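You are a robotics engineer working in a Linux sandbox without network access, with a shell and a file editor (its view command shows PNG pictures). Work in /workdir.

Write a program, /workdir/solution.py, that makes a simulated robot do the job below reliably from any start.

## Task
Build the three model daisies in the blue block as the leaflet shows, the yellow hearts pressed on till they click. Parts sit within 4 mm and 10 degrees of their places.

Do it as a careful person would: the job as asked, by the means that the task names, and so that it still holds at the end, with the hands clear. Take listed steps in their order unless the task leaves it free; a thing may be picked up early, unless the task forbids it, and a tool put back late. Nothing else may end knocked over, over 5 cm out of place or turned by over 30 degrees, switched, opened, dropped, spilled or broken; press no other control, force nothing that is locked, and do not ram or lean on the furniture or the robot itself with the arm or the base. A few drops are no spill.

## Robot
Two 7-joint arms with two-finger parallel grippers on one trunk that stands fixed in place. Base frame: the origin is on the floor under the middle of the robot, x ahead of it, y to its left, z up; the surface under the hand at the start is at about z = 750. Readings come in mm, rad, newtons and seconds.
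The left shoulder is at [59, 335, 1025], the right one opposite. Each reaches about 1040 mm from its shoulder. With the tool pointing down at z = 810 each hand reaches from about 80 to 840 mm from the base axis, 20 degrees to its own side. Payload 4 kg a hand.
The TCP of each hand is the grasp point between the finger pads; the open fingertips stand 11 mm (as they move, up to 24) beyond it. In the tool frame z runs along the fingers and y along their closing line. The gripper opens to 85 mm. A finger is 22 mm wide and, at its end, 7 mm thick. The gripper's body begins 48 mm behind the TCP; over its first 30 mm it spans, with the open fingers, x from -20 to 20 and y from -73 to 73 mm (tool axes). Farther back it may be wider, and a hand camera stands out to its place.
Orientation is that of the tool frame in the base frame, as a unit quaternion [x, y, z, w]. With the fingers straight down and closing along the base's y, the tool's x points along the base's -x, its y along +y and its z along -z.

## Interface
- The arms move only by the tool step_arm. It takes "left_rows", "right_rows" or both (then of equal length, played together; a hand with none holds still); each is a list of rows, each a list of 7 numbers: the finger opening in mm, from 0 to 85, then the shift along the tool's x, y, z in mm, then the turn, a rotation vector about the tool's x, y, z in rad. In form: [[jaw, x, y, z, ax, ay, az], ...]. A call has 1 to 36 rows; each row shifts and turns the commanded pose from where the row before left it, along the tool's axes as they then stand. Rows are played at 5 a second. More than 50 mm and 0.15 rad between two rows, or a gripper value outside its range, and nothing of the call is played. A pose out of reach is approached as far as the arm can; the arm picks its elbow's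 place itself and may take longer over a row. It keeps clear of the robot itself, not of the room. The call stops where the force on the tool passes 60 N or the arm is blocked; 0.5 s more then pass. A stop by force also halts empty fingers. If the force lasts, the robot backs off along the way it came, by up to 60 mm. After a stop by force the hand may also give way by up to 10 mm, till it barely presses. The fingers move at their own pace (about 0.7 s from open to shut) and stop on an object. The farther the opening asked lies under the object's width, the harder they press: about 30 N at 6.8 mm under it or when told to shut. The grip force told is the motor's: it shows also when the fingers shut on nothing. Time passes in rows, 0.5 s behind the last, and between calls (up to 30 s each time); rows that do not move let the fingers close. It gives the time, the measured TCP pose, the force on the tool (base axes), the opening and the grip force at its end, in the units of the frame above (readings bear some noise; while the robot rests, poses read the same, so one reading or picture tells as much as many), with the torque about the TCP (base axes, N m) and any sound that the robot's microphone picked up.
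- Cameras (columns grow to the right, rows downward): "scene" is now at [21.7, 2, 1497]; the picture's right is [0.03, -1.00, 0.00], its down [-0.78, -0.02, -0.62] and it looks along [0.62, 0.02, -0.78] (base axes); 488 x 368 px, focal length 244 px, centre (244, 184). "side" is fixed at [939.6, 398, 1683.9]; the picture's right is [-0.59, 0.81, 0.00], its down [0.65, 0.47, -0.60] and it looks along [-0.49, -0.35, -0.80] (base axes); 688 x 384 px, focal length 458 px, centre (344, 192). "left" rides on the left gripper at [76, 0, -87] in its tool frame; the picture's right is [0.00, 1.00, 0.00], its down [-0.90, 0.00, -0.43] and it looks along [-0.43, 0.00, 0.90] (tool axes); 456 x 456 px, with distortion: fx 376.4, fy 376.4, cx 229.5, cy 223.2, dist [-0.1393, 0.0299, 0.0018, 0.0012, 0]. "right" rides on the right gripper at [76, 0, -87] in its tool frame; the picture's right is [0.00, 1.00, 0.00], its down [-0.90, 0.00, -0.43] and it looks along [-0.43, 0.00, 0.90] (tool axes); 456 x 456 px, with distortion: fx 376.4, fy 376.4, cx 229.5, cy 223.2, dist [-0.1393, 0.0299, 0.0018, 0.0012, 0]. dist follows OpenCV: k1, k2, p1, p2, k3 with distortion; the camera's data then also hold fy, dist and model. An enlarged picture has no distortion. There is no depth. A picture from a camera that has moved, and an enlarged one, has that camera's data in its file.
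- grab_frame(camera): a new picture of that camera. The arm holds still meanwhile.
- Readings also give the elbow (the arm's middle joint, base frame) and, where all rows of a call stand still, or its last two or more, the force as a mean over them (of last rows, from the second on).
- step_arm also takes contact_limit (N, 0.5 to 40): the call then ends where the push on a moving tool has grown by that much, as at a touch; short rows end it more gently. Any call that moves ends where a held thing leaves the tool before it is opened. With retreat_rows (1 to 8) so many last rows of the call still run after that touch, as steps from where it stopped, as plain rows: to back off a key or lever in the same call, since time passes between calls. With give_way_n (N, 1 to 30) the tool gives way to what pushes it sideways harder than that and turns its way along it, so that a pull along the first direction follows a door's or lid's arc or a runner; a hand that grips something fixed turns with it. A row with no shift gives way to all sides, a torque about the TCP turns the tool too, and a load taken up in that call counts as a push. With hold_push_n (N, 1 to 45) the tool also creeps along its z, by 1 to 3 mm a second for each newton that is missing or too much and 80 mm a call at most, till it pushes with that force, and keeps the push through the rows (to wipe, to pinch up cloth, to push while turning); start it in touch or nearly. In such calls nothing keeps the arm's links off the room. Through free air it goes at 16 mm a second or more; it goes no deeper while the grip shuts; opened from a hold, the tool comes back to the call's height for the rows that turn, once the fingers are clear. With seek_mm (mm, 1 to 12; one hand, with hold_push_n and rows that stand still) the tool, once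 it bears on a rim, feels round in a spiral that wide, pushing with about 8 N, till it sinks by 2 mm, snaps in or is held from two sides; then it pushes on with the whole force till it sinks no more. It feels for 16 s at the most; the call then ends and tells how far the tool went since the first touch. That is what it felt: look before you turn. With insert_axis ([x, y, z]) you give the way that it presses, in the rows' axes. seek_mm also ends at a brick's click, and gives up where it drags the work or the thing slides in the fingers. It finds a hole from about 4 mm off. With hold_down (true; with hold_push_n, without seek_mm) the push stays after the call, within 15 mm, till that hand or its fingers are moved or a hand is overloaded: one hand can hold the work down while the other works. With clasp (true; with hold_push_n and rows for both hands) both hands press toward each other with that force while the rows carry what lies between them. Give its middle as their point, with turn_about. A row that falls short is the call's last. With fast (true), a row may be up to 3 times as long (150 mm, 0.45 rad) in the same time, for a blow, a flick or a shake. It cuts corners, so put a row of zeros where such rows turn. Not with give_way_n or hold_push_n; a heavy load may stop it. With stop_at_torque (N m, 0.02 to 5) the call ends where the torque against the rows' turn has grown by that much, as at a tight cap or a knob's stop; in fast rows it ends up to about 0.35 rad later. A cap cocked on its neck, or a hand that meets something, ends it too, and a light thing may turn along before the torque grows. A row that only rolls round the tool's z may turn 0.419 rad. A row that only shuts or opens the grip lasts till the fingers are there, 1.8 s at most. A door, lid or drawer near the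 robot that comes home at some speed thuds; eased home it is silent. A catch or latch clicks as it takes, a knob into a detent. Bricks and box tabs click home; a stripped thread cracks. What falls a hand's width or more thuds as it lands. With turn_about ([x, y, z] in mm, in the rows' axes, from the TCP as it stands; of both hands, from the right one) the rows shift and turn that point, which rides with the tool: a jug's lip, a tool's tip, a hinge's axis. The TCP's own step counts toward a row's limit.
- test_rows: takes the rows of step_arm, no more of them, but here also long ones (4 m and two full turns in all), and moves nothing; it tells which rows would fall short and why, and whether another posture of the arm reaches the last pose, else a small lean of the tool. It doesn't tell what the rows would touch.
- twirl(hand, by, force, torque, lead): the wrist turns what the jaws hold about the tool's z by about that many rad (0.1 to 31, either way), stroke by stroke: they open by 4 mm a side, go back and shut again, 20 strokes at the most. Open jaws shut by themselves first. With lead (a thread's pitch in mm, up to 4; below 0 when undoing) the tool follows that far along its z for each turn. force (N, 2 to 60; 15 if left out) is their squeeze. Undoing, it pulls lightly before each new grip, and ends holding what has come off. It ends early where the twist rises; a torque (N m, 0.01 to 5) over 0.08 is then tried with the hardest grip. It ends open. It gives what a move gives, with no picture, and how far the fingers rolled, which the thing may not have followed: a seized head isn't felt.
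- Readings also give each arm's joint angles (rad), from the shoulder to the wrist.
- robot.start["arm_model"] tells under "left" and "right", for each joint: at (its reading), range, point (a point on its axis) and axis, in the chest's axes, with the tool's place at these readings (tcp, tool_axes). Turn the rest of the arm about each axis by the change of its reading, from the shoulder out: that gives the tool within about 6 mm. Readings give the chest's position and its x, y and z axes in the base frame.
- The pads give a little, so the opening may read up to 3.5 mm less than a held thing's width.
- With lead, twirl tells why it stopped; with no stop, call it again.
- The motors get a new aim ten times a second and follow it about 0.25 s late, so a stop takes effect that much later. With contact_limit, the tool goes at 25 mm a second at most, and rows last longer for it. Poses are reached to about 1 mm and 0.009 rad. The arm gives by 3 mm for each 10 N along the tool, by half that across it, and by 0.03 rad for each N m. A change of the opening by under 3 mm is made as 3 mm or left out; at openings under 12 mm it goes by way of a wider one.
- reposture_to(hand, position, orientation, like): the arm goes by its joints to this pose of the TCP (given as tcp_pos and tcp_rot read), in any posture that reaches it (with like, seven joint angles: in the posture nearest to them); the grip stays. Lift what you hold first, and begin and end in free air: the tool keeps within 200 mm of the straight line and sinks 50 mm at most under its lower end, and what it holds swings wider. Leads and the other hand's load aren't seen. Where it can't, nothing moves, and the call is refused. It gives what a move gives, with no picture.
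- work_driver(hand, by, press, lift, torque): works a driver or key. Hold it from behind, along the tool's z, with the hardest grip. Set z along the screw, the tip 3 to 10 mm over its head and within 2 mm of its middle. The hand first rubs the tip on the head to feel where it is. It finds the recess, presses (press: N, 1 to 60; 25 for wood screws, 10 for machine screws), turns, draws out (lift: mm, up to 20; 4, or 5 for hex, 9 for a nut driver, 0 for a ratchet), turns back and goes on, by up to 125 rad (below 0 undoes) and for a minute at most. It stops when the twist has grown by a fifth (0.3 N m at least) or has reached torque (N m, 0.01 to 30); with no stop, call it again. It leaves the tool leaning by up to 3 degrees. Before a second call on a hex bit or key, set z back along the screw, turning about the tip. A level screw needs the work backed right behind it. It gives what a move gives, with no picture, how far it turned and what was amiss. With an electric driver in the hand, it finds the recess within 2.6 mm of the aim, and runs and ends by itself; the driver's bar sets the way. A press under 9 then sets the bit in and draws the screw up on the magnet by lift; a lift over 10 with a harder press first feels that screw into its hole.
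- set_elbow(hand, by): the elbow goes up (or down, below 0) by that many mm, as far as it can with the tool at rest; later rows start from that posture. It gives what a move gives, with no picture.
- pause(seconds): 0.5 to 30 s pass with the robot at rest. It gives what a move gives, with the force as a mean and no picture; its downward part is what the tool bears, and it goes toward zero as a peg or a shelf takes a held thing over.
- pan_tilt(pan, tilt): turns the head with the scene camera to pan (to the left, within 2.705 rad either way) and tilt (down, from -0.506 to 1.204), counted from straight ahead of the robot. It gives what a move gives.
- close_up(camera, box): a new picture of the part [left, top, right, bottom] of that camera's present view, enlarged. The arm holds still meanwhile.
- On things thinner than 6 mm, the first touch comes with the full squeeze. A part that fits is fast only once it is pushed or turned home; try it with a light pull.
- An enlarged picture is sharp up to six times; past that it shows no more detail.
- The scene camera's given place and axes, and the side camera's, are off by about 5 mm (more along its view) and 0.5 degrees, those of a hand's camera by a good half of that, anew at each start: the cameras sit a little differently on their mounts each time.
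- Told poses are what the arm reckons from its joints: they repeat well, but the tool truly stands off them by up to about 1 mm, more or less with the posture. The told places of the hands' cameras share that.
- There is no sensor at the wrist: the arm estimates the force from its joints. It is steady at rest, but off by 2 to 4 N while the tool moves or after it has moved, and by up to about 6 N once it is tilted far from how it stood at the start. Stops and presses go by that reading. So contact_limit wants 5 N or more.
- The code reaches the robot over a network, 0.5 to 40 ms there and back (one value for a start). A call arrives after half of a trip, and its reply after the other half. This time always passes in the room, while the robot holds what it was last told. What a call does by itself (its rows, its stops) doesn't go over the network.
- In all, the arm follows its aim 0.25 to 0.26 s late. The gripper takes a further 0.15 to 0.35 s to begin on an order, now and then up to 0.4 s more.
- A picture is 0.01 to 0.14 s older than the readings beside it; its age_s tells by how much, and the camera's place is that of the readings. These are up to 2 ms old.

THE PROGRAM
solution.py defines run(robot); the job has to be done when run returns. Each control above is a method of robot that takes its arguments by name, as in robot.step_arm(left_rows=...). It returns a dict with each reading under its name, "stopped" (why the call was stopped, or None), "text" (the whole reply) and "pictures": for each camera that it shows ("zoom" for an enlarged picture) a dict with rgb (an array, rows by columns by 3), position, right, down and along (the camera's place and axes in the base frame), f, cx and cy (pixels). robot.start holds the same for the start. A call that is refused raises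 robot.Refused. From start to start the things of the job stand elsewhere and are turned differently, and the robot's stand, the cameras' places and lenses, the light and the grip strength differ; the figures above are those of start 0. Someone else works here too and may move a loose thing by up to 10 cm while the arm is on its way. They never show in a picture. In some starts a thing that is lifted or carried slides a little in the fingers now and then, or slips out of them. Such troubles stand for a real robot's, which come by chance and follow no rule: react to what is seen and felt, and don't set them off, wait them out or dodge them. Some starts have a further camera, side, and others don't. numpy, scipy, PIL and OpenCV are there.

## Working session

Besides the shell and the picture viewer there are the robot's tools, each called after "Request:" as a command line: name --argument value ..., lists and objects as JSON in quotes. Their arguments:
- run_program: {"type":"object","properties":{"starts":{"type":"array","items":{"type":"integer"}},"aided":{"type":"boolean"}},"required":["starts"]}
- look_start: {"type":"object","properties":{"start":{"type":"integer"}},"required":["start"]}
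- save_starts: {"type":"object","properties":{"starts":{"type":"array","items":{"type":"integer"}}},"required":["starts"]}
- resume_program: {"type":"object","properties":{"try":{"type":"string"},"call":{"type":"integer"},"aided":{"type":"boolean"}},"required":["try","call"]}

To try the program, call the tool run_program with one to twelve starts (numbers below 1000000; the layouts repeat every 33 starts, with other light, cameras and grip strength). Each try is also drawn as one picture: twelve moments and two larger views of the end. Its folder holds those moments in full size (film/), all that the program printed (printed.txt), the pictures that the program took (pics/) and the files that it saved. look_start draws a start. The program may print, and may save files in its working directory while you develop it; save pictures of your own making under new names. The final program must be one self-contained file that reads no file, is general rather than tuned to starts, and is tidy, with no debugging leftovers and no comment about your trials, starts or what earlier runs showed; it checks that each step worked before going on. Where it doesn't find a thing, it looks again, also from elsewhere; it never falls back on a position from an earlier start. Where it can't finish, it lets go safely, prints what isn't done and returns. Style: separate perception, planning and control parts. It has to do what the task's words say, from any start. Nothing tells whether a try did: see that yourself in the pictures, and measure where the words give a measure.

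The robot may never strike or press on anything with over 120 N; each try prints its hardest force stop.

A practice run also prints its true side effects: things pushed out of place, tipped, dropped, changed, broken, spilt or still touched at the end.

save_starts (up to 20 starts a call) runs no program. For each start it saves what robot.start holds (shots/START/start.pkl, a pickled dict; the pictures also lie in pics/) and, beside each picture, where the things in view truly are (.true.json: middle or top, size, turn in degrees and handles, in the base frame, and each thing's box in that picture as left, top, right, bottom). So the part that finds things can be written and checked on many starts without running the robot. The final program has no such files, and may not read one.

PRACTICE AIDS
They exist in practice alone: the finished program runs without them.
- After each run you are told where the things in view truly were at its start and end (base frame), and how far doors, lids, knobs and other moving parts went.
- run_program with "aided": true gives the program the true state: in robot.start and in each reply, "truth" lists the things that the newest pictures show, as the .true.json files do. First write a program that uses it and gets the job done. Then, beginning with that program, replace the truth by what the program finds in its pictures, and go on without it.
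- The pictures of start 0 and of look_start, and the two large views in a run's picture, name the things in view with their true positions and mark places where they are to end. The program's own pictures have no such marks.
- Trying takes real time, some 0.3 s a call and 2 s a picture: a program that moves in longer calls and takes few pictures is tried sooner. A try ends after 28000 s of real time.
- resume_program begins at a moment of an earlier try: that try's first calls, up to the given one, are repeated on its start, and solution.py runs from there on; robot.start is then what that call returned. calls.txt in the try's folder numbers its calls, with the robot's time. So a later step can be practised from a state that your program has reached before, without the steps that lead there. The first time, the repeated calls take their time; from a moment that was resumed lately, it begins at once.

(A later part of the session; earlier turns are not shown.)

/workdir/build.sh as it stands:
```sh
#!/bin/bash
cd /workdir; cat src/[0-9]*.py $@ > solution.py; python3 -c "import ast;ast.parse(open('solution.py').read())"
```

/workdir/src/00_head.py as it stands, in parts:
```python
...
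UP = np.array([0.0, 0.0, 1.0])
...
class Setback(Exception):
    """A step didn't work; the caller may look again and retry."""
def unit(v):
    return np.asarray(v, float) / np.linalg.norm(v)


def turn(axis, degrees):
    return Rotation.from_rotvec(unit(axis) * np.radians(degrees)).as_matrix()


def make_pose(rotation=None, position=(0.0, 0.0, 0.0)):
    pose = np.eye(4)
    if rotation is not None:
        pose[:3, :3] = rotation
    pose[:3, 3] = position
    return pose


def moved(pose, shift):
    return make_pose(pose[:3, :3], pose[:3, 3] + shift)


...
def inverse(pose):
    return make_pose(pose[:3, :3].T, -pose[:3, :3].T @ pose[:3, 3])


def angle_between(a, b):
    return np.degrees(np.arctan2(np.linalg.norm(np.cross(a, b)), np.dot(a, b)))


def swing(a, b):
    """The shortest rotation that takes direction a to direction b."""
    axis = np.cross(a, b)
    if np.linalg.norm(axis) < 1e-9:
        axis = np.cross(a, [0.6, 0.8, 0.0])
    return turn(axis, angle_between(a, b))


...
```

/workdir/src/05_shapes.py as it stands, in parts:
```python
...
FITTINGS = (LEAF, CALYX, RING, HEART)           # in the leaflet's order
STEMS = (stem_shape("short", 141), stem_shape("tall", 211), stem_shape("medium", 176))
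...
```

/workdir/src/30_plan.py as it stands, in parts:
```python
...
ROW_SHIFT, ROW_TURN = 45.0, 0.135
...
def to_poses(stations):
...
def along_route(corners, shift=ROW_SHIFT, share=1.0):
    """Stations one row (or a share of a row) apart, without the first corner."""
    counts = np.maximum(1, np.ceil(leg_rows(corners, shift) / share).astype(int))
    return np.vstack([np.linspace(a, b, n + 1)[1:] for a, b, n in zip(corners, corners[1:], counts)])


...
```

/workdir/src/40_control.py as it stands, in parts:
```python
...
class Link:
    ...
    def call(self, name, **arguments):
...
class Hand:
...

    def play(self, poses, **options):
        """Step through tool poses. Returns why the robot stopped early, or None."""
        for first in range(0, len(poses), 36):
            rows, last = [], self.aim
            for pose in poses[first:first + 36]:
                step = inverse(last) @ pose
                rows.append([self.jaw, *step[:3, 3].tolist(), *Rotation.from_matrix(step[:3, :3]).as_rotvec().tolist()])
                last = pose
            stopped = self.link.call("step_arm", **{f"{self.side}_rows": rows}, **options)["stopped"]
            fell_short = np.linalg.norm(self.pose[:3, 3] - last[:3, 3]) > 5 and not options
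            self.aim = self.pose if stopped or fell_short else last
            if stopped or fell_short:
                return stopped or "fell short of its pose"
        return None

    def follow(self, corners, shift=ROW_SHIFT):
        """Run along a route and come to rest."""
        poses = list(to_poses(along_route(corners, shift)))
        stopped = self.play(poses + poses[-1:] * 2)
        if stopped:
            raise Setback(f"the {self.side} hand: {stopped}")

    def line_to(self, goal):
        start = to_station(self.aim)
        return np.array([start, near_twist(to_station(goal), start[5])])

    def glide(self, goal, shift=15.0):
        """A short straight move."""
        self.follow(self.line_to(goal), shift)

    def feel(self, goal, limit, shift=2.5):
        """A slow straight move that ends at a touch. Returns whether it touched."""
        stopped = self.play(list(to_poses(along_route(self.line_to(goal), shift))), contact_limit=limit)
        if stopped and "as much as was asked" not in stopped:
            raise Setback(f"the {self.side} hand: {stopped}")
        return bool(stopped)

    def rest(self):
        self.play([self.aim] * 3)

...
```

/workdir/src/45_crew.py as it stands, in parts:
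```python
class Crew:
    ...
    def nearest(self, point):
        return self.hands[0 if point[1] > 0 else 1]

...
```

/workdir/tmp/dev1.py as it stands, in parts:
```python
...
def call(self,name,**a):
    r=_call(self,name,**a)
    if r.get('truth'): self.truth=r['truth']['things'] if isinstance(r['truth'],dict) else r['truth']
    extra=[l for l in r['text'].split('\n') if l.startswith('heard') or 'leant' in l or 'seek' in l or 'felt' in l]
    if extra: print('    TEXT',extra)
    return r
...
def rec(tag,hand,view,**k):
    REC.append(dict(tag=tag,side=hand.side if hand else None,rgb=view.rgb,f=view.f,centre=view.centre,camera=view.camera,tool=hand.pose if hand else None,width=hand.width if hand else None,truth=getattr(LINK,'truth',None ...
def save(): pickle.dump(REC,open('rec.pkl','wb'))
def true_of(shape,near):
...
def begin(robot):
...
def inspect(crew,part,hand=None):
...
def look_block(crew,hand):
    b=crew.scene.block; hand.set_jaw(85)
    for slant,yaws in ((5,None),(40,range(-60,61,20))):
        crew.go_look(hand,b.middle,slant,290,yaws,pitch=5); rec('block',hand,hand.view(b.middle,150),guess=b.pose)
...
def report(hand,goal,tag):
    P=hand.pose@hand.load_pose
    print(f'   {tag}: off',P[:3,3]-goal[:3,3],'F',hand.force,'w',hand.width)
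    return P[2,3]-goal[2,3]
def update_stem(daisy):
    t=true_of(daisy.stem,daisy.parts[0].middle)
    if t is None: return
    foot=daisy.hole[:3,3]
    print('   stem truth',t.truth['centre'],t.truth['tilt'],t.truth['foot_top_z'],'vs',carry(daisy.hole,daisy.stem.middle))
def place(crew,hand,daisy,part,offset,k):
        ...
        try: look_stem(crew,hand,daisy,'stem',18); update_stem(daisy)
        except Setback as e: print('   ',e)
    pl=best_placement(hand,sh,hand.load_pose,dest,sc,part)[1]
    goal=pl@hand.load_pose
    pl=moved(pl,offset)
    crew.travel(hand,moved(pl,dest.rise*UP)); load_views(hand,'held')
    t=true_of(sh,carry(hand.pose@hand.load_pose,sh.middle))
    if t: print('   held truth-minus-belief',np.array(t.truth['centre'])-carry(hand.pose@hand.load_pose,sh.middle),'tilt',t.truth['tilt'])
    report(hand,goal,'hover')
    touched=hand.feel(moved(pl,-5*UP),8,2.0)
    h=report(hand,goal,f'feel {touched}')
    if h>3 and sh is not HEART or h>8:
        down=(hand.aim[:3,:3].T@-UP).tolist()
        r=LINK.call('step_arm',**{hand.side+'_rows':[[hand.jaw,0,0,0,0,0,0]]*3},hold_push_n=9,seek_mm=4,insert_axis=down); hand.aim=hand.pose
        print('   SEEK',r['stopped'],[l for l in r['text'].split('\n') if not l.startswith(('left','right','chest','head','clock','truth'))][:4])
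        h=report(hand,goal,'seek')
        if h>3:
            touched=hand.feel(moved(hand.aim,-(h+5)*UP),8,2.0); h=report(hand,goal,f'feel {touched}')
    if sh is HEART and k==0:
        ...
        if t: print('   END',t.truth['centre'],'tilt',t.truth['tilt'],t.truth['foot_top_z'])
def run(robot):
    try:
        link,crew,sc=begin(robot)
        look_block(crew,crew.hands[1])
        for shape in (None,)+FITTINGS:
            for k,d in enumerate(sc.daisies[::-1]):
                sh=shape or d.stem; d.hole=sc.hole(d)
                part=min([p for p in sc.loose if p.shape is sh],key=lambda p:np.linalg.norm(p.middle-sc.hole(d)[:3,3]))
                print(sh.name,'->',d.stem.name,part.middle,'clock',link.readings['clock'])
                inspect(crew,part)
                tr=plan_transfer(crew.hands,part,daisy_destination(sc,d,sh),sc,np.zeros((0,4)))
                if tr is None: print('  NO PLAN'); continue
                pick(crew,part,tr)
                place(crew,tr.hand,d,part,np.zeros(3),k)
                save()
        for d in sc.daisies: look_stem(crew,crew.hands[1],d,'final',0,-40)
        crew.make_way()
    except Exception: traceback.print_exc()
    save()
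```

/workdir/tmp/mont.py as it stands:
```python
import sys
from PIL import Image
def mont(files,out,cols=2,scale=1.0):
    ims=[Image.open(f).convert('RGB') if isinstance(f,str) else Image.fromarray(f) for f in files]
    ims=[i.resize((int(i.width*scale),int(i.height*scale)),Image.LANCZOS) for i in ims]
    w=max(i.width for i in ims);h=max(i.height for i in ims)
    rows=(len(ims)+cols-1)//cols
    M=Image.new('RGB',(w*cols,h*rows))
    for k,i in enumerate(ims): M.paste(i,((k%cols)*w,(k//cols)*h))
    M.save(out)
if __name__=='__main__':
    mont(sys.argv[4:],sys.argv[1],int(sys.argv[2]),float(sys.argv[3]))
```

View /workdir/runs/009_start14/film.png

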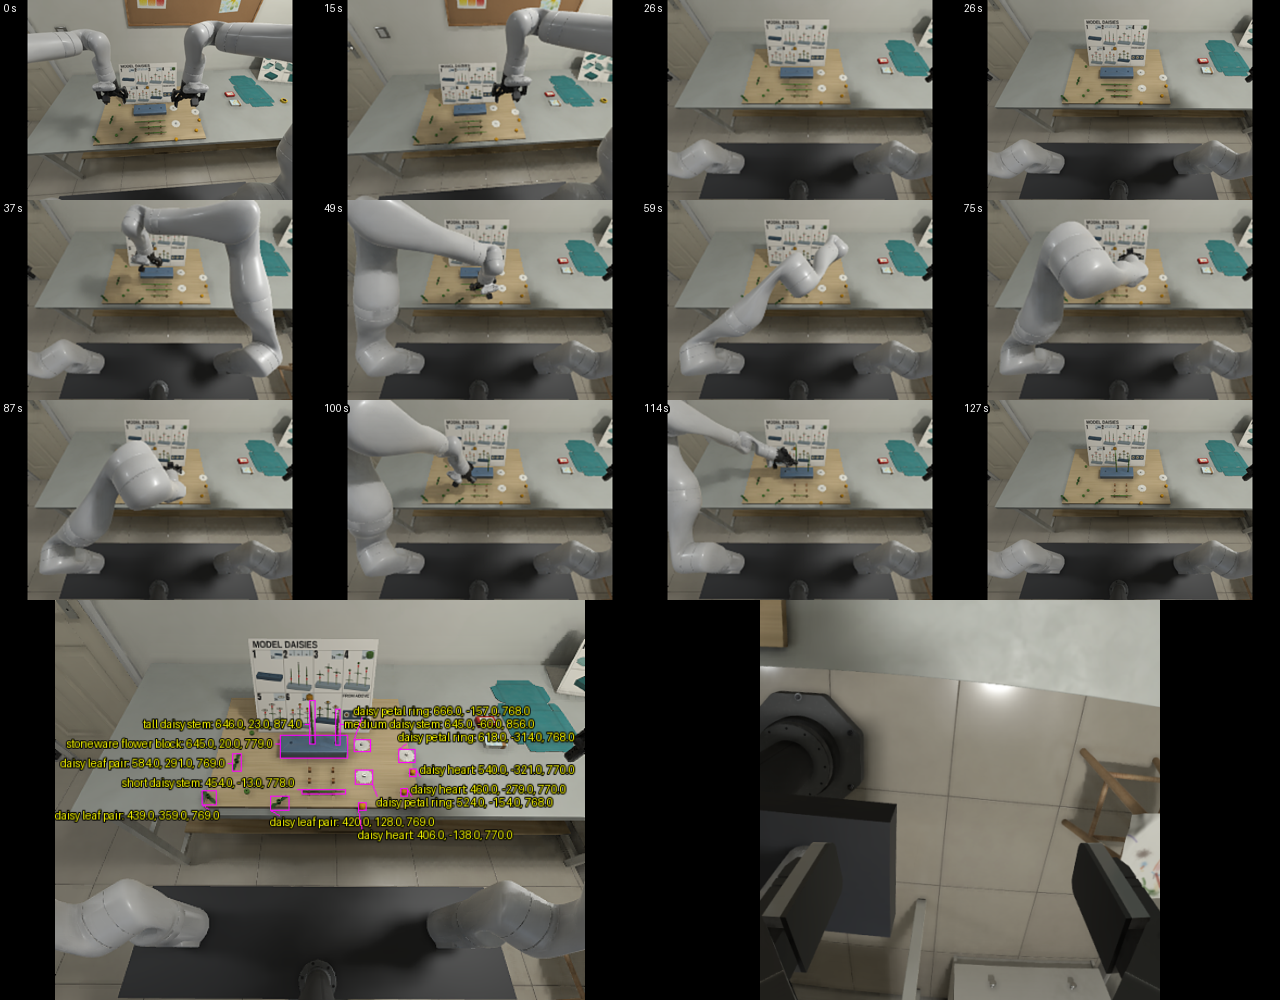

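```bash
cd /workdir && python3 - <<'E'
p='/workdir/src/40_control.py'; s=open(p).read()
a=s.index('    def play(self'); b=s.index('    def line_to')
s=s[:a]+'''    def play(self, poses, **options):
        """Step through tool poses. Returns why the robot stopped early, or None."""
        for first in range(0, len(poses), 36):
            rows = []
            for pose in poses[first:first + 36]:
                step = inverse(self.aim) @ pose
                rows.append([self.jaw, *step[:3, 3].tolist(), *Rotation.from_matrix(step[:3, :3]).as_rotvec().tolist()])
                self.aim = pose
            stopped = self.link.call("step_arm", **{f"{self.side}_rows": rows}, **options)["stopped"]
            if stopped:
                self.aim = self.pose
                return stopped
        return None

    @property
    def lag(self):
        return np.linalg.norm(self.pose[:3, 3] - self.aim[:3, 3])

    def follow(self, corners, shift=ROW_SHIFT):
        """Run along a route, slow down and come to rest."""
        stations = np.vstack([corners[:1], along_route(corners, shift)])
        ending = stations[-2] + np.array([[0.6], [0.9], [1.0], [1.0]]) * (stations[-1] - stations[-2])
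        stopped = self.play(list(to_poses(np.vstack([stations[1:-1], ending]))))
        for _ in range(2):
            if not stopped and self.lag > 3:
                self.rest()
        if stopped or self.lag > 6:
            self.aim = self.pose
            raise Setback(f"the {self.side} hand: {stopped or 'it fell short of its pose'}")

    def trim(self, goal):
        """Make up for the arm's sag, till the tool stands at the goal."""
        for _ in range(3):
            error = goal[:3, 3] - self.pose[:3, 3]
            if np.linalg.norm(error[:2]) < 0.35:
                break
            self.play([moved(self.aim, 0.9 * error)] * 3)

'''+s[b:]
open(p,'w').write(s)
p='/workdir/tmp/dev1.py'; s=open(p).read()
s=s.replace('''    report(hand,goal,'hover')
    touched=hand.feel(moved(pl,-5*UP),8,2.0)''','''    report(hand,goal,'hover')
    near=moved(pl,(dest.rise-6)*UP); hand.glide(near,2.5); report(hand,goal,'near'); hand.trim(near); report(hand,goal,'trimmed')
    touched=hand.feel(moved(hand.aim,-(dest.rise-1)*UP),8,2.0)''')
s=s.replace('''    print('   stem truth',t.truth['centre']''','''    axis=unit(np.array(t.truth['centre'])-foot); axis=turn(np.cross(UP,axis)+1e-9,min(1.6,angle_between(UP,axis)))@UP
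    daisy.parts[0].pose=make_pose(swing(UP,axis),foot)
    print('   stem truth',t.truth['centre']''')
s=s.replace('''    if extra: print''','''    if name=='step_arm': LOG.append((len(LOG),r['clock'],r['stopped'],{k:r[k] for k in r if k.startswith(('left_','right_'))}))
    if extra: print''').replace("REC=[];","REC=[]; LOG=[];").replace("def save(): ","def save(): pickle.dump(LOG,open('log.pkl','wb')); ")
open(p,'w').write(s)
E
python3 - <<'E'
import pickle,sys
sys.path.insert(0,'/workdir/tmp')
from mont import mont
R=pickle.load(open('/workdir/runs/009_start14/rec.pkl','rb'))
print([r['tag'] for r in R])
mont([r['rgb'] for r in R],'/workdir/tmp/m.png',7,0.55)
E
```

```text
['fingers', 'fingers', 'fingers', 'fingers', 'head', 'head', 'head', 'head', 'head', 'head', 'block', 'block', 'top', 'oblique', 'hover', 'gripped', 'gripped', 'held', 'held', 'seated', 'seated', 'after', 'top', 'oblique', 'hover', 'gripped', 'gripped', 'held', 'held', 'seated', 'seated', 'after']
```

View /workdir/tmp/m.png

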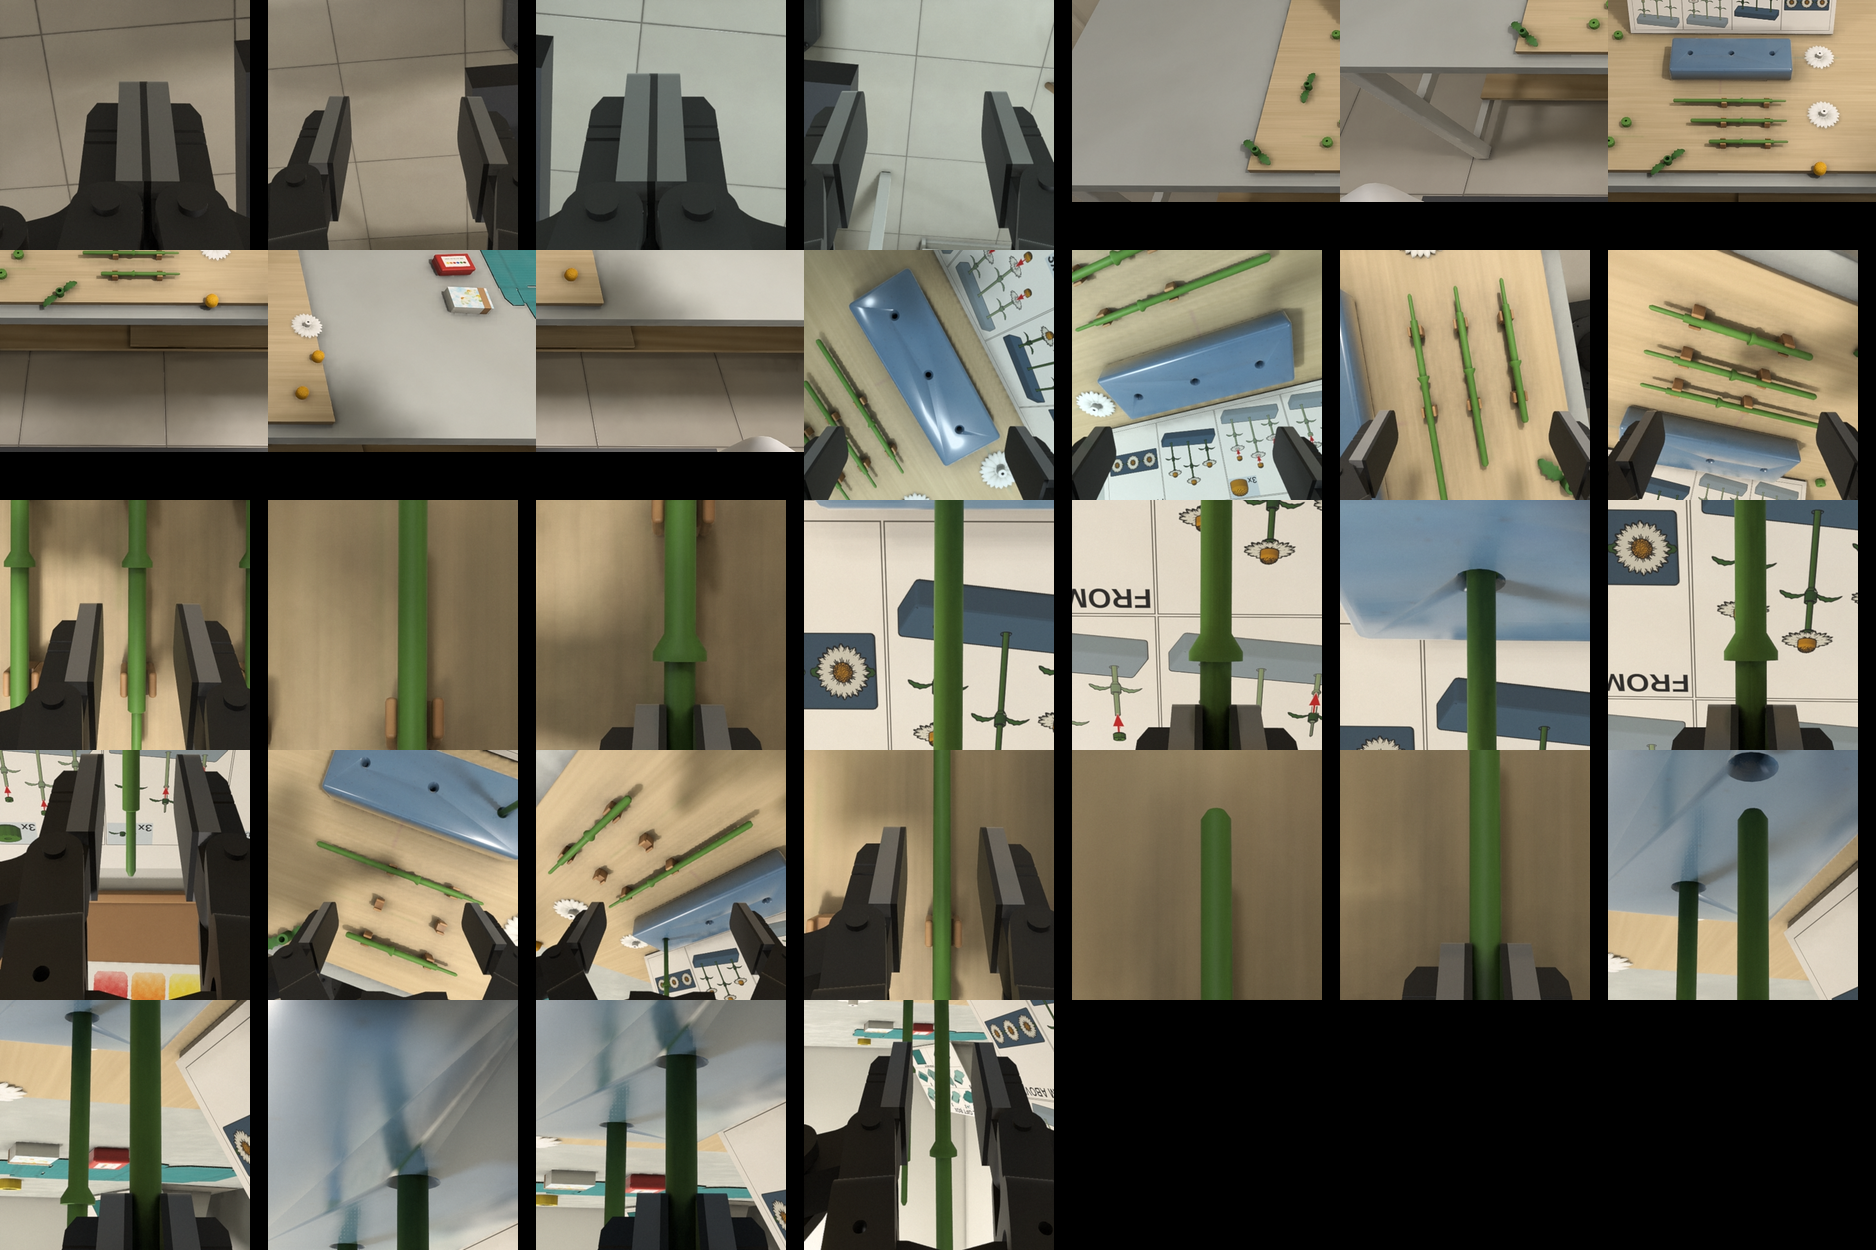

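```bash
cd /workdir && python3 - <<'E'
s=open('tmp/dev1.py').read()
s=s[:s.index('def run(robot)')]
open('tmp/devlib.py','w').write(s)
open('tmp/dev1.py','w').write(open('tmp/dev1.py').read()[len(s):])
open('tmp/dev2.py','w').write('''
def run(robot):
    try:
        link,crew,sc=begin(robot)
        for hand in crew.hands:
            parts=[p for p in sc.loose if crew.nearest(p.middle) is hand]
            chosen=[]
            for sh in (STEMS[0],)+FITTINGS:
                c=sorted([p for p in parts if p.shape is sh],key=lambda p:-p.truth['tilt']-abs(p.truth['foot_top_z'][0]-762))
                chosen+=c[:1]+[p for p in c[1:] if p.truth['tilt']>3]
            for p in chosen:
                try: inspect(crew,p,hand)
                except Setback as e: print(p.shape.name,p.middle,e)
        look_block(crew,crew.hands[1])
    except Exception: traceback.print_exc()
    save()
''')
E
./build.sh tmp/devlib.py tmp/dev2.py
```

```text
(no output)
```

Request:
run_program --starts '[0,4,9,12,18,19]' --aided true

```text
start 0: the program ran to its end; ended at 82 s after 50 calls; force stops 0; side effects: none; picture: runs/010_start0/film.png
truly, at the start (base frame, mm): stoneware flower block middle [595.0, 20.0, 779.0], turned -90.0 degrees; short daisy stem middle [404.0, -13.0, 778.0], turned 0.0 degrees; daisy leaf pair middle [357.0, 306.0, 769.0], turned 123.0 degrees; daisy calyx middle [580.0, 167.0, 768.0], turned 132.0 degrees; daisy petal ring middle [394.0, -139.0, 768.0], turned 37.0 degrees; tall daisy stem middle [494.0, 22.0, 778.0], turned 0.0 degrees; daisy leaf pair middle [579.0, 361.0, 769.0], turned 94.0 degrees; daisy calyx middle [433.0, 204.0, 768.0], turned -144.0 degrees; daisy petal ring middle [517.0, -178.0, 768.0],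 turned -140.0 degrees; medium daisy stem middle [449.0, 4.0, 778.0], turned 0.0 degrees; daisy leaf pair middle [450.0, 389.0, 762.0], turned -33.0 degrees; daisy calyx middle [386.0, 216.0, 768.0], turned 109.0 degrees; daisy petal ring middle [695.0, -351.0, 763.0], turned 79.0 degrees; daisy heart middle [391.0, -222.0, 770.0], turned 10.0 degrees; daisy heart middle [415.0, -310.0, 770.0], turned -95.0 degrees; daisy heart middle [526.0, -301.0, 770.0], turned -57.0 degrees
truly, at the end (base frame, mm): stoneware flower block middle [595.0, 20.0, 779.0], turned -90.0 degrees; short daisy stem middle [404.0, -13.0, 778.0], turned 0.0 degrees; daisy leaf pair middle [357.0, 306.0, 769.0], turned 123.0 degrees; daisy calyx middle [580.0, 167.0, 768.0], turned 132.0 degrees; daisy petal ring middle [394.0, -139.0, 768.0], turned 37.0 degrees; tall daisy stem middle [494.0, 22.0, 778.0], turned 0.0 degrees; daisy leaf pair middle [579.0, 361.0, 769.0], turned 94.0 degrees; daisy calyx middle [433.0, 204.0, 768.0], turned -144.0 degrees; daisy petal ring middle [517.0, -178.0, 768.0], turned -140.0 degrees; medium daisy stem middle [449.0, 4.0, 778.0], turned 0.0 degrees; daisy leaf pair middle [450.0, 389.0, 762.0], turned -33.0 degrees; daisy calyx middle [386.0, 216.0, 768.0], turned 109.0 degrees; daisy petal ring middle [695.0, -351.0, 763.0], turned 79.0 degrees; daisy heart middle [391.0, -222.0, 770.0], turned 10.0 degrees; daisy heart middle [415.0, -310.0, 770.0], turned -95.0 degrees; daisy heart middle [526.0, -301.0, 770.0], turned -57.0 degrees
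left parked [-0.55  0.12  0.12  1.58 -0.02  1.44  0.77]
right parked [-0.69  0.12 -0.04  1.58  0.    1.44  0.74]
loose 15

start 4: the program ran to its end; ended at 81 s after 51 calls; force stops 0; side effects: none; picture: runs/010_start4/film.png
truly, at the start (base frame, mm): stoneware flower block middle [545.0, -80.0, 779.0], turned -90.0 degrees; short daisy stem middle [354.0, -113.0, 778.0], turned 0.0 degrees; daisy leaf pair middle [586.0, 135.0, 769.0], turned 118.0 degrees; daisy calyx middle [421.0, 281.0, 755.0], turned -155.0 degrees; daisy petal ring middle [376.0, -356.0, 768.0], turned -178.0 degrees; tall daisy stem middle [444.0, -78.0, 778.0], turned 0.0 degrees; daisy leaf pair middle [427.0, 103.0, 769.0], turned -70.0 degrees; daisy calyx middle [329.0, 262.0, 768.0], turned -120.0 degrees; daisy petal ring middle [463.0, -437.0, 766.0], turned -98.0 degrees; medium daisy stem middle [399.0, -96.0, 778.0], turned 0.0 degrees; daisy leaf pair middle [326.0, 29.0, 769.0], turned 145.0 degrees; daisy calyx middle [543.0, 243.0, 768.0], turned -59.0 degrees; daisy petal ring middle [609.0, -347.0, 768.0], turned -55.0 degrees; daisy heart middle [306.0, -216.0, 770.0], turned 79.0 degrees; daisy heart middle [379.0, -467.0, 758.0], turned -49.0 degrees; daisy heart middle [402.0, -297.0, 770.0], turned -29.0 degrees
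truly, at the end (base frame, mm): stoneware flower block middle [545.0, -80.0, 779.0], turned -90.0 degrees; short daisy stem middle [354.0, -113.0, 778.0], turned 0.0 degrees; daisy leaf pair middle [586.0, 135.0, 769.0], turned 118.0 degrees; daisy calyx middle [421.0, 281.0, 755.0], turned -155.0 degrees; daisy petal ring middle [376.0, -356.0, 768.0], turned -178.0 degrees; tall daisy stem middle [444.0, -78.0, 778.0], turned 0.0 degrees; daisy leaf pair middle [427.0, 103.0, 769.0], turned -70.0 degrees; daisy calyx middle [329.0, 262.0, 768.0], turned -120.0 degrees; daisy petal ring middle [463.0, -437.0, 766.0], turned -98.0 degrees; medium daisy stem middle [399.0, -96.0, 778.0], turned 0.0 degrees; daisy leaf pair middle [326.0, 29.0, 769.0], turned 145.0 degrees; daisy calyx middle [543.0, 243.0, 768.0], turned -59.0 degrees; daisy petal ring middle [609.0, -347.0, 768.0], turned -55.0 degrees; daisy heart middle [306.0, -216.0, 770.0], turned 79.0 degrees; daisy heart middle [379.0, -467.0, 758.0], turned -49.0 degrees; daisy heart middle [402.0, -297.0, 770.0], turned -29.0 degrees
left parked [-0.64  0.12  0.02  1.58 -0.01  1.44  0.76]
right parked [-0.65  0.12 -0.    1.58  0.    1.44  0.75]
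loose 15

start 9: the program ran to its end; ended at 90 s after 52 calls; force stops 0; side effects: none; picture: runs/010_start9/film.png
truly, at the start (base frame, mm): stoneware flower block middle [495.0, -80.0, 779.0], turned -90.0 degrees; short daisy stem middle [304.0, -114.0, 778.0], turned 0.0 degrees; daisy leaf pair middle [439.0, 158.0, 769.0], turned -29.0 degrees; daisy calyx middle [580.0, 164.0, 768.0], turned 158.0 degrees; daisy petal ring middle [290.0, -257.0, 768.0], turned 35.0 degrees; tall daisy stem middle [394.0, -78.0, 778.0], turned 0.0 degrees; daisy leaf pair middle [443.0, 258.0, 769.0], turned -75.0 degrees; daisy calyx middle [238.0, 51.0, 758.0], turned -108.0 degrees; daisy petal ring middle [388.0, -235.0, 768.0], turned -170.0 degrees; medium daisy stem middle [349.0, -96.0, 778.0], turned 0.0 degrees; daisy leaf pair middle [502.0, 166.0, 769.0], turned 90.0 degrees; daisy calyx middle [375.0, 67.0, 768.0], turned -117.0 degrees; daisy petal ring middle [499.0, -408.0, 768.0], turned 163.0 degrees; daisy heart middle [420.0, -305.0, 770.0], turned -29.0 degrees; daisy heart middle [435.0, -372.0, 770.0], turned -88.0 degrees; daisy heart middle [468.0, -321.0, 770.0], turned 84.0 degrees
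truly, at the end (base frame, mm): stoneware flower block middle [495.0, -80.0, 779.0], turned -90.0 degrees; short daisy stem middle [304.0, -114.0, 778.0], turned 0.0 degrees; daisy leaf pair middle [439.0, 158.0, 769.0], turned -29.0 degrees; daisy calyx middle [580.0, 164.0, 768.0], turned 158.0 degrees; daisy petal ring middle [290.0, -257.0, 768.0], turned 35.0 degrees; tall daisy stem middle [394.0, -78.0, 778.0], turned 0.0 degrees; daisy leaf pair middle [443.0, 258.0, 769.0], turned -75.0 degrees; daisy calyx middle [238.0, 51.0, 758.0], turned -108.0 degrees; daisy petal ring middle [388.0, -235.0, 768.0], turned -170.0 degrees; medium daisy stem middle [349.0, -96.0, 778.0], turned 0.0 degrees; daisy leaf pair middle [502.0, 166.0, 769.0], turned 90.0 degrees; daisy calyx middle [375.0, 67.0, 768.0], turned -117.0 degrees; daisy petal ring middle [499.0, -408.0, 768.0], turned 163.0 degrees; daisy heart middle [420.0, -305.0, 770.0], turned -29.0 degrees; daisy heart middle [435.0, -372.0, 770.0], turned -88.0 degrees; daisy heart middle [468.0, -321.0, 770.0], turned 84.0 degrees
left parked [-0.34  0.12  0.36  1.59 -0.04  1.45  0.8 ]
right parked [-0.59  0.12  0.07  1.58 -0.01  1.44  0.76]
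loose 15

start 12: the program ran to its end; ended at 83 s after 50 calls; force stops 0; side effects: none; picture: runs/010_start12/film.png
truly, at the start (base frame, mm): stoneware flower block middle [445.0, 20.0, 779.0], turned -90.0 degrees; short daisy stem middle [254.0, -13.0, 778.0], turned 0.0 degrees; daisy leaf pair middle [259.0, 141.0, 769.0], turned 50.0 degrees; daisy calyx middle [451.0, 166.0, 768.0], turned 45.0 degrees; daisy petal ring middle [306.0, -332.0, 768.0], turned 153.0 degrees; tall daisy stem middle [344.0, 22.0, 778.0], turned 0.0 degrees; daisy leaf pair middle [287.0, 225.0, 769.0], turned -96.0 degrees; daisy calyx middle [383.0, 266.0, 768.0], turned 35.0 degrees; daisy petal ring middle [215.0, -292.0, 768.0], turned 12.0 degrees; medium daisy stem middle [299.0, 4.0, 778.0], turned 0.0 degrees; daisy leaf pair middle [328.0, 208.0, 769.0], turned 83.0 degrees; daisy calyx middle [229.0, 203.0, 768.0], turned -58.0 degrees; daisy petal ring middle [455.0, -165.0, 768.0], turned -90.0 degrees; daisy heart middle [295.0, -195.0, 770.0], turned -134.0 degrees; daisy heart middle [215.0, -165.0, 770.0], turned 90.0 degrees; daisy heart middle [252.0, -111.0, 770.0], turned 167.0 degrees
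truly, at the end (base frame, mm): stoneware flower block middle [445.0, 20.0, 779.0], turned -90.0 degrees; short daisy stem middle [254.0, -13.0, 778.0], turned 0.0 degrees; daisy leaf pair middle [259.0, 141.0, 769.0], turned 50.0 degrees; daisy calyx middle [451.0, 166.0, 768.0], turned 45.0 degrees; daisy petal ring middle [306.0, -332.0, 768.0], turned 153.0 degrees; tall daisy stem middle [344.0, 22.0, 778.0], turned 0.0 degrees; daisy leaf pair middle [287.0, 225.0, 769.0], turned -96.0 degrees; daisy calyx middle [383.0, 266.0, 768.0], turned 35.0 degrees; daisy petal ring middle [215.0, -292.0, 768.0], turned 12.0 degrees; medium daisy stem middle [299.0, 4.0, 778.0], turned 0.0 degrees; daisy leaf pair middle [328.0, 208.0, 769.0], turned 83.0 degrees; daisy calyx middle [229.0, 203.0, 768.0], turned -58.0 degrees; daisy petal ring middle [455.0, -165.0, 768.0], turned -90.0 degrees; daisy heart middle [295.0, -195.0, 770.0], turned -134.0 degrees; daisy heart middle [215.0, -165.0, 770.0], turned 90.0 degrees; daisy heart middle [252.0, -111.0, 770.0], turned 167.0 degrees
left parked [-1.06  0.15 -0.48  1.57  0.07  1.44  0.68]
right parked [-0.95  0.14 -0.35  1.57  0.04  1.44  0.7 ]
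loose 15

start 18: the program ran to its end; ended at 92 s after 64 calls; force stops 0; side effects: none; picture: runs/010_start18/film.png
truly, at the start (base frame, mm): stoneware flower block middle [530.0, 61.0, 779.0], turned -83.0 degrees; short daisy stem middle [354.0, 37.0, 778.0], turned 0.0 degrees; daisy leaf pair middle [311.0, 227.0, 769.0], turned -92.0 degrees; daisy calyx middle [413.0, 212.0, 768.0], turned -118.0 degrees; daisy petal ring middle [327.0, -128.0, 768.0], turned -31.0 degrees; tall daisy stem middle [444.0, 72.0, 778.0], turned 0.0 degrees; daisy leaf pair middle [567.0, 443.0, 757.0], turned 3.0 degrees; daisy calyx middle [592.0, 214.0, 768.0], turned 101.0 degrees; daisy petal ring middle [460.0, -128.0, 768.0], turned -179.0 degrees; medium daisy stem middle [399.0, 54.0, 778.0], turned 0.0 degrees; daisy leaf pair middle [549.0, 348.0, 769.0], turned -69.0 degrees; daisy calyx middle [322.0, 356.0, 768.0], turned 20.0 degrees; daisy petal ring middle [560.0, -151.0, 768.0], turned 67.0 degrees; daisy heart middle [289.0, 0.0, 760.0], turned 85.0 degrees; daisy heart middle [450.0, -275.0, 770.0], turned 166.0 degrees; daisy heart middle [319.0, -240.0, 770.0], turned -176.0 degrees
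truly, at the end (base frame, mm): stoneware flower block middle [530.0, 61.0, 779.0], turned -83.0 degrees; short daisy stem middle [354.0, 37.0, 778.0], turned 0.0 degrees; daisy leaf pair middle [311.0, 227.0, 769.0], turned -92.0 degrees; daisy calyx middle [413.0, 212.0, 768.0], turned -118.0 degrees; daisy petal ring middle [327.0, -128.0, 768.0], turned -31.0 degrees; tall daisy stem middle [444.0, 72.0, 778.0], turned 0.0 degrees; daisy leaf pair middle [567.0, 443.0, 757.0], turned 3.0 degrees; daisy calyx middle [592.0, 214.0, 768.0], turned 101.0 degrees; daisy petal ring middle [460.0, -128.0, 768.0], turned -179.0 degrees; medium daisy stem middle [399.0, 54.0, 778.0], turned 0.0 degrees; daisy leaf pair middle [549.0, 348.0, 769.0], turned -69.0 degrees; daisy calyx middle [322.0, 356.0, 768.0], turned 20.0 degrees; daisy petal ring middle [560.0, -151.0, 768.0], turned 67.0 degrees; daisy heart middle [289.0, 0.0, 760.0], turned 85.0 degrees; daisy heart middle [450.0, -275.0, 770.0], turned 166.0 degrees; daisy heart middle [319.0, -240.0, 770.0], turned -176.0 degrees
left parked [-0.62  0.12  0.04  1.58 -0.01  1.44  0.75]
right parked [-0.6   0.12  0.06  1.58 -0.01  1.45  0.76]
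loose 15

start 19: the program ran to its end; ended at 80 s after 52 calls; force stops 0; side effects: none; picture: runs/010_start19/film.png
truly, at the start (base frame, mm): stoneware flower block middle [645.0, -30.0, 779.0], turned -90.0 degrees; short daisy stem middle [454.0, -63.0, 778.0], turned 0.0 degrees; daisy leaf pair middle [426.0, 255.0, 769.0], turned 126.0 degrees; daisy calyx middle [445.0, 84.0, 768.0], turned -118.0 degrees; daisy petal ring middle [448.0, -196.0, 768.0], turned 103.0 degrees; tall daisy stem middle [544.0, -28.0, 778.0], turned 0.0 degrees; daisy leaf pair middle [556.0, 318.0, 769.0], turned -37.0 degrees; daisy calyx middle [497.0, 143.0, 768.0], turned 20.0 degrees; daisy petal ring middle [560.0, -215.0, 768.0], turned -90.0 degrees; medium daisy stem middle [499.0, -46.0, 778.0], turned 0.0 degrees; daisy leaf pair middle [651.0, 297.0, 769.0], turned -76.0 degrees; daisy calyx middle [584.0, 113.0, 768.0], turned -91.0 degrees; daisy petal ring middle [655.0, -215.0, 768.0], turned -90.0 degrees; daisy heart middle [624.0, -365.0, 770.0], turned -79.0 degrees; daisy heart middle [445.0, -406.0, 761.0], turned -17.0 degrees; daisy heart middle [453.0, -327.0, 770.0], turned 96.0 degrees
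truly, at the end (base frame, mm): stoneware flower block middle [645.0, -30.0, 779.0], turned -90.0 degrees; short daisy stem middle [454.0, -63.0, 778.0], turned 0.0 degrees; daisy leaf pair middle [426.0, 255.0, 769.0], turned 126.0 degrees; daisy calyx middle [445.0, 84.0, 768.0], turned -118.0 degrees; daisy petal ring middle [448.0, -196.0, 768.0], turned 103.0 degrees; tall daisy stem middle [544.0, -28.0, 778.0], turned 0.0 degrees; daisy leaf pair middle [556.0, 318.0, 769.0], turned -37.0 degrees; daisy calyx middle [497.0, 143.0, 768.0], turned 20.0 degrees; daisy petal ring middle [560.0, -215.0, 768.0], turned -90.0 degrees; medium daisy stem middle [499.0, -46.0, 778.0], turned 0.0 degrees; daisy leaf pair middle [651.0, 297.0, 769.0], turned -76.0 degrees; daisy calyx middle [584.0, 113.0, 768.0], turned -91.0 degrees; daisy petal ring middle [655.0, -215.0, 768.0], turned -90.0 degrees; daisy heart middle [624.0, -365.0, 770.0], turned -79.0 degrees; daisy heart middle [445.0, -406.0, 761.0], turned -17.0 degrees; daisy heart middle [453.0, -327.0, 770.0], turned 96.0 degrees
left parked [-0.44  0.11  0.24  1.59 -0.03  1.44  0.78]
right parked [-0.67  0.12 -0.02  1.58  0.    1.44  0.74]
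loose 15
```

```bash
cd /workdir
python3 - <<'E'
import pickle,sys
sys.path.insert(0,'/workdir/tmp')
from mont import mont
ims=[]
for s in (0,4,9,12,18,19):
    R=pickle.load(open(f'/workdir/runs/010_start{s}/rec.pkl','rb'))
    ims+=[r['rgb'] for r in R if r['tag'] in('top','oblique')]
print(len(ims))
mont(ims,'/workdir/tmp/m.png',10,0.4)
E
```

```text
60
```

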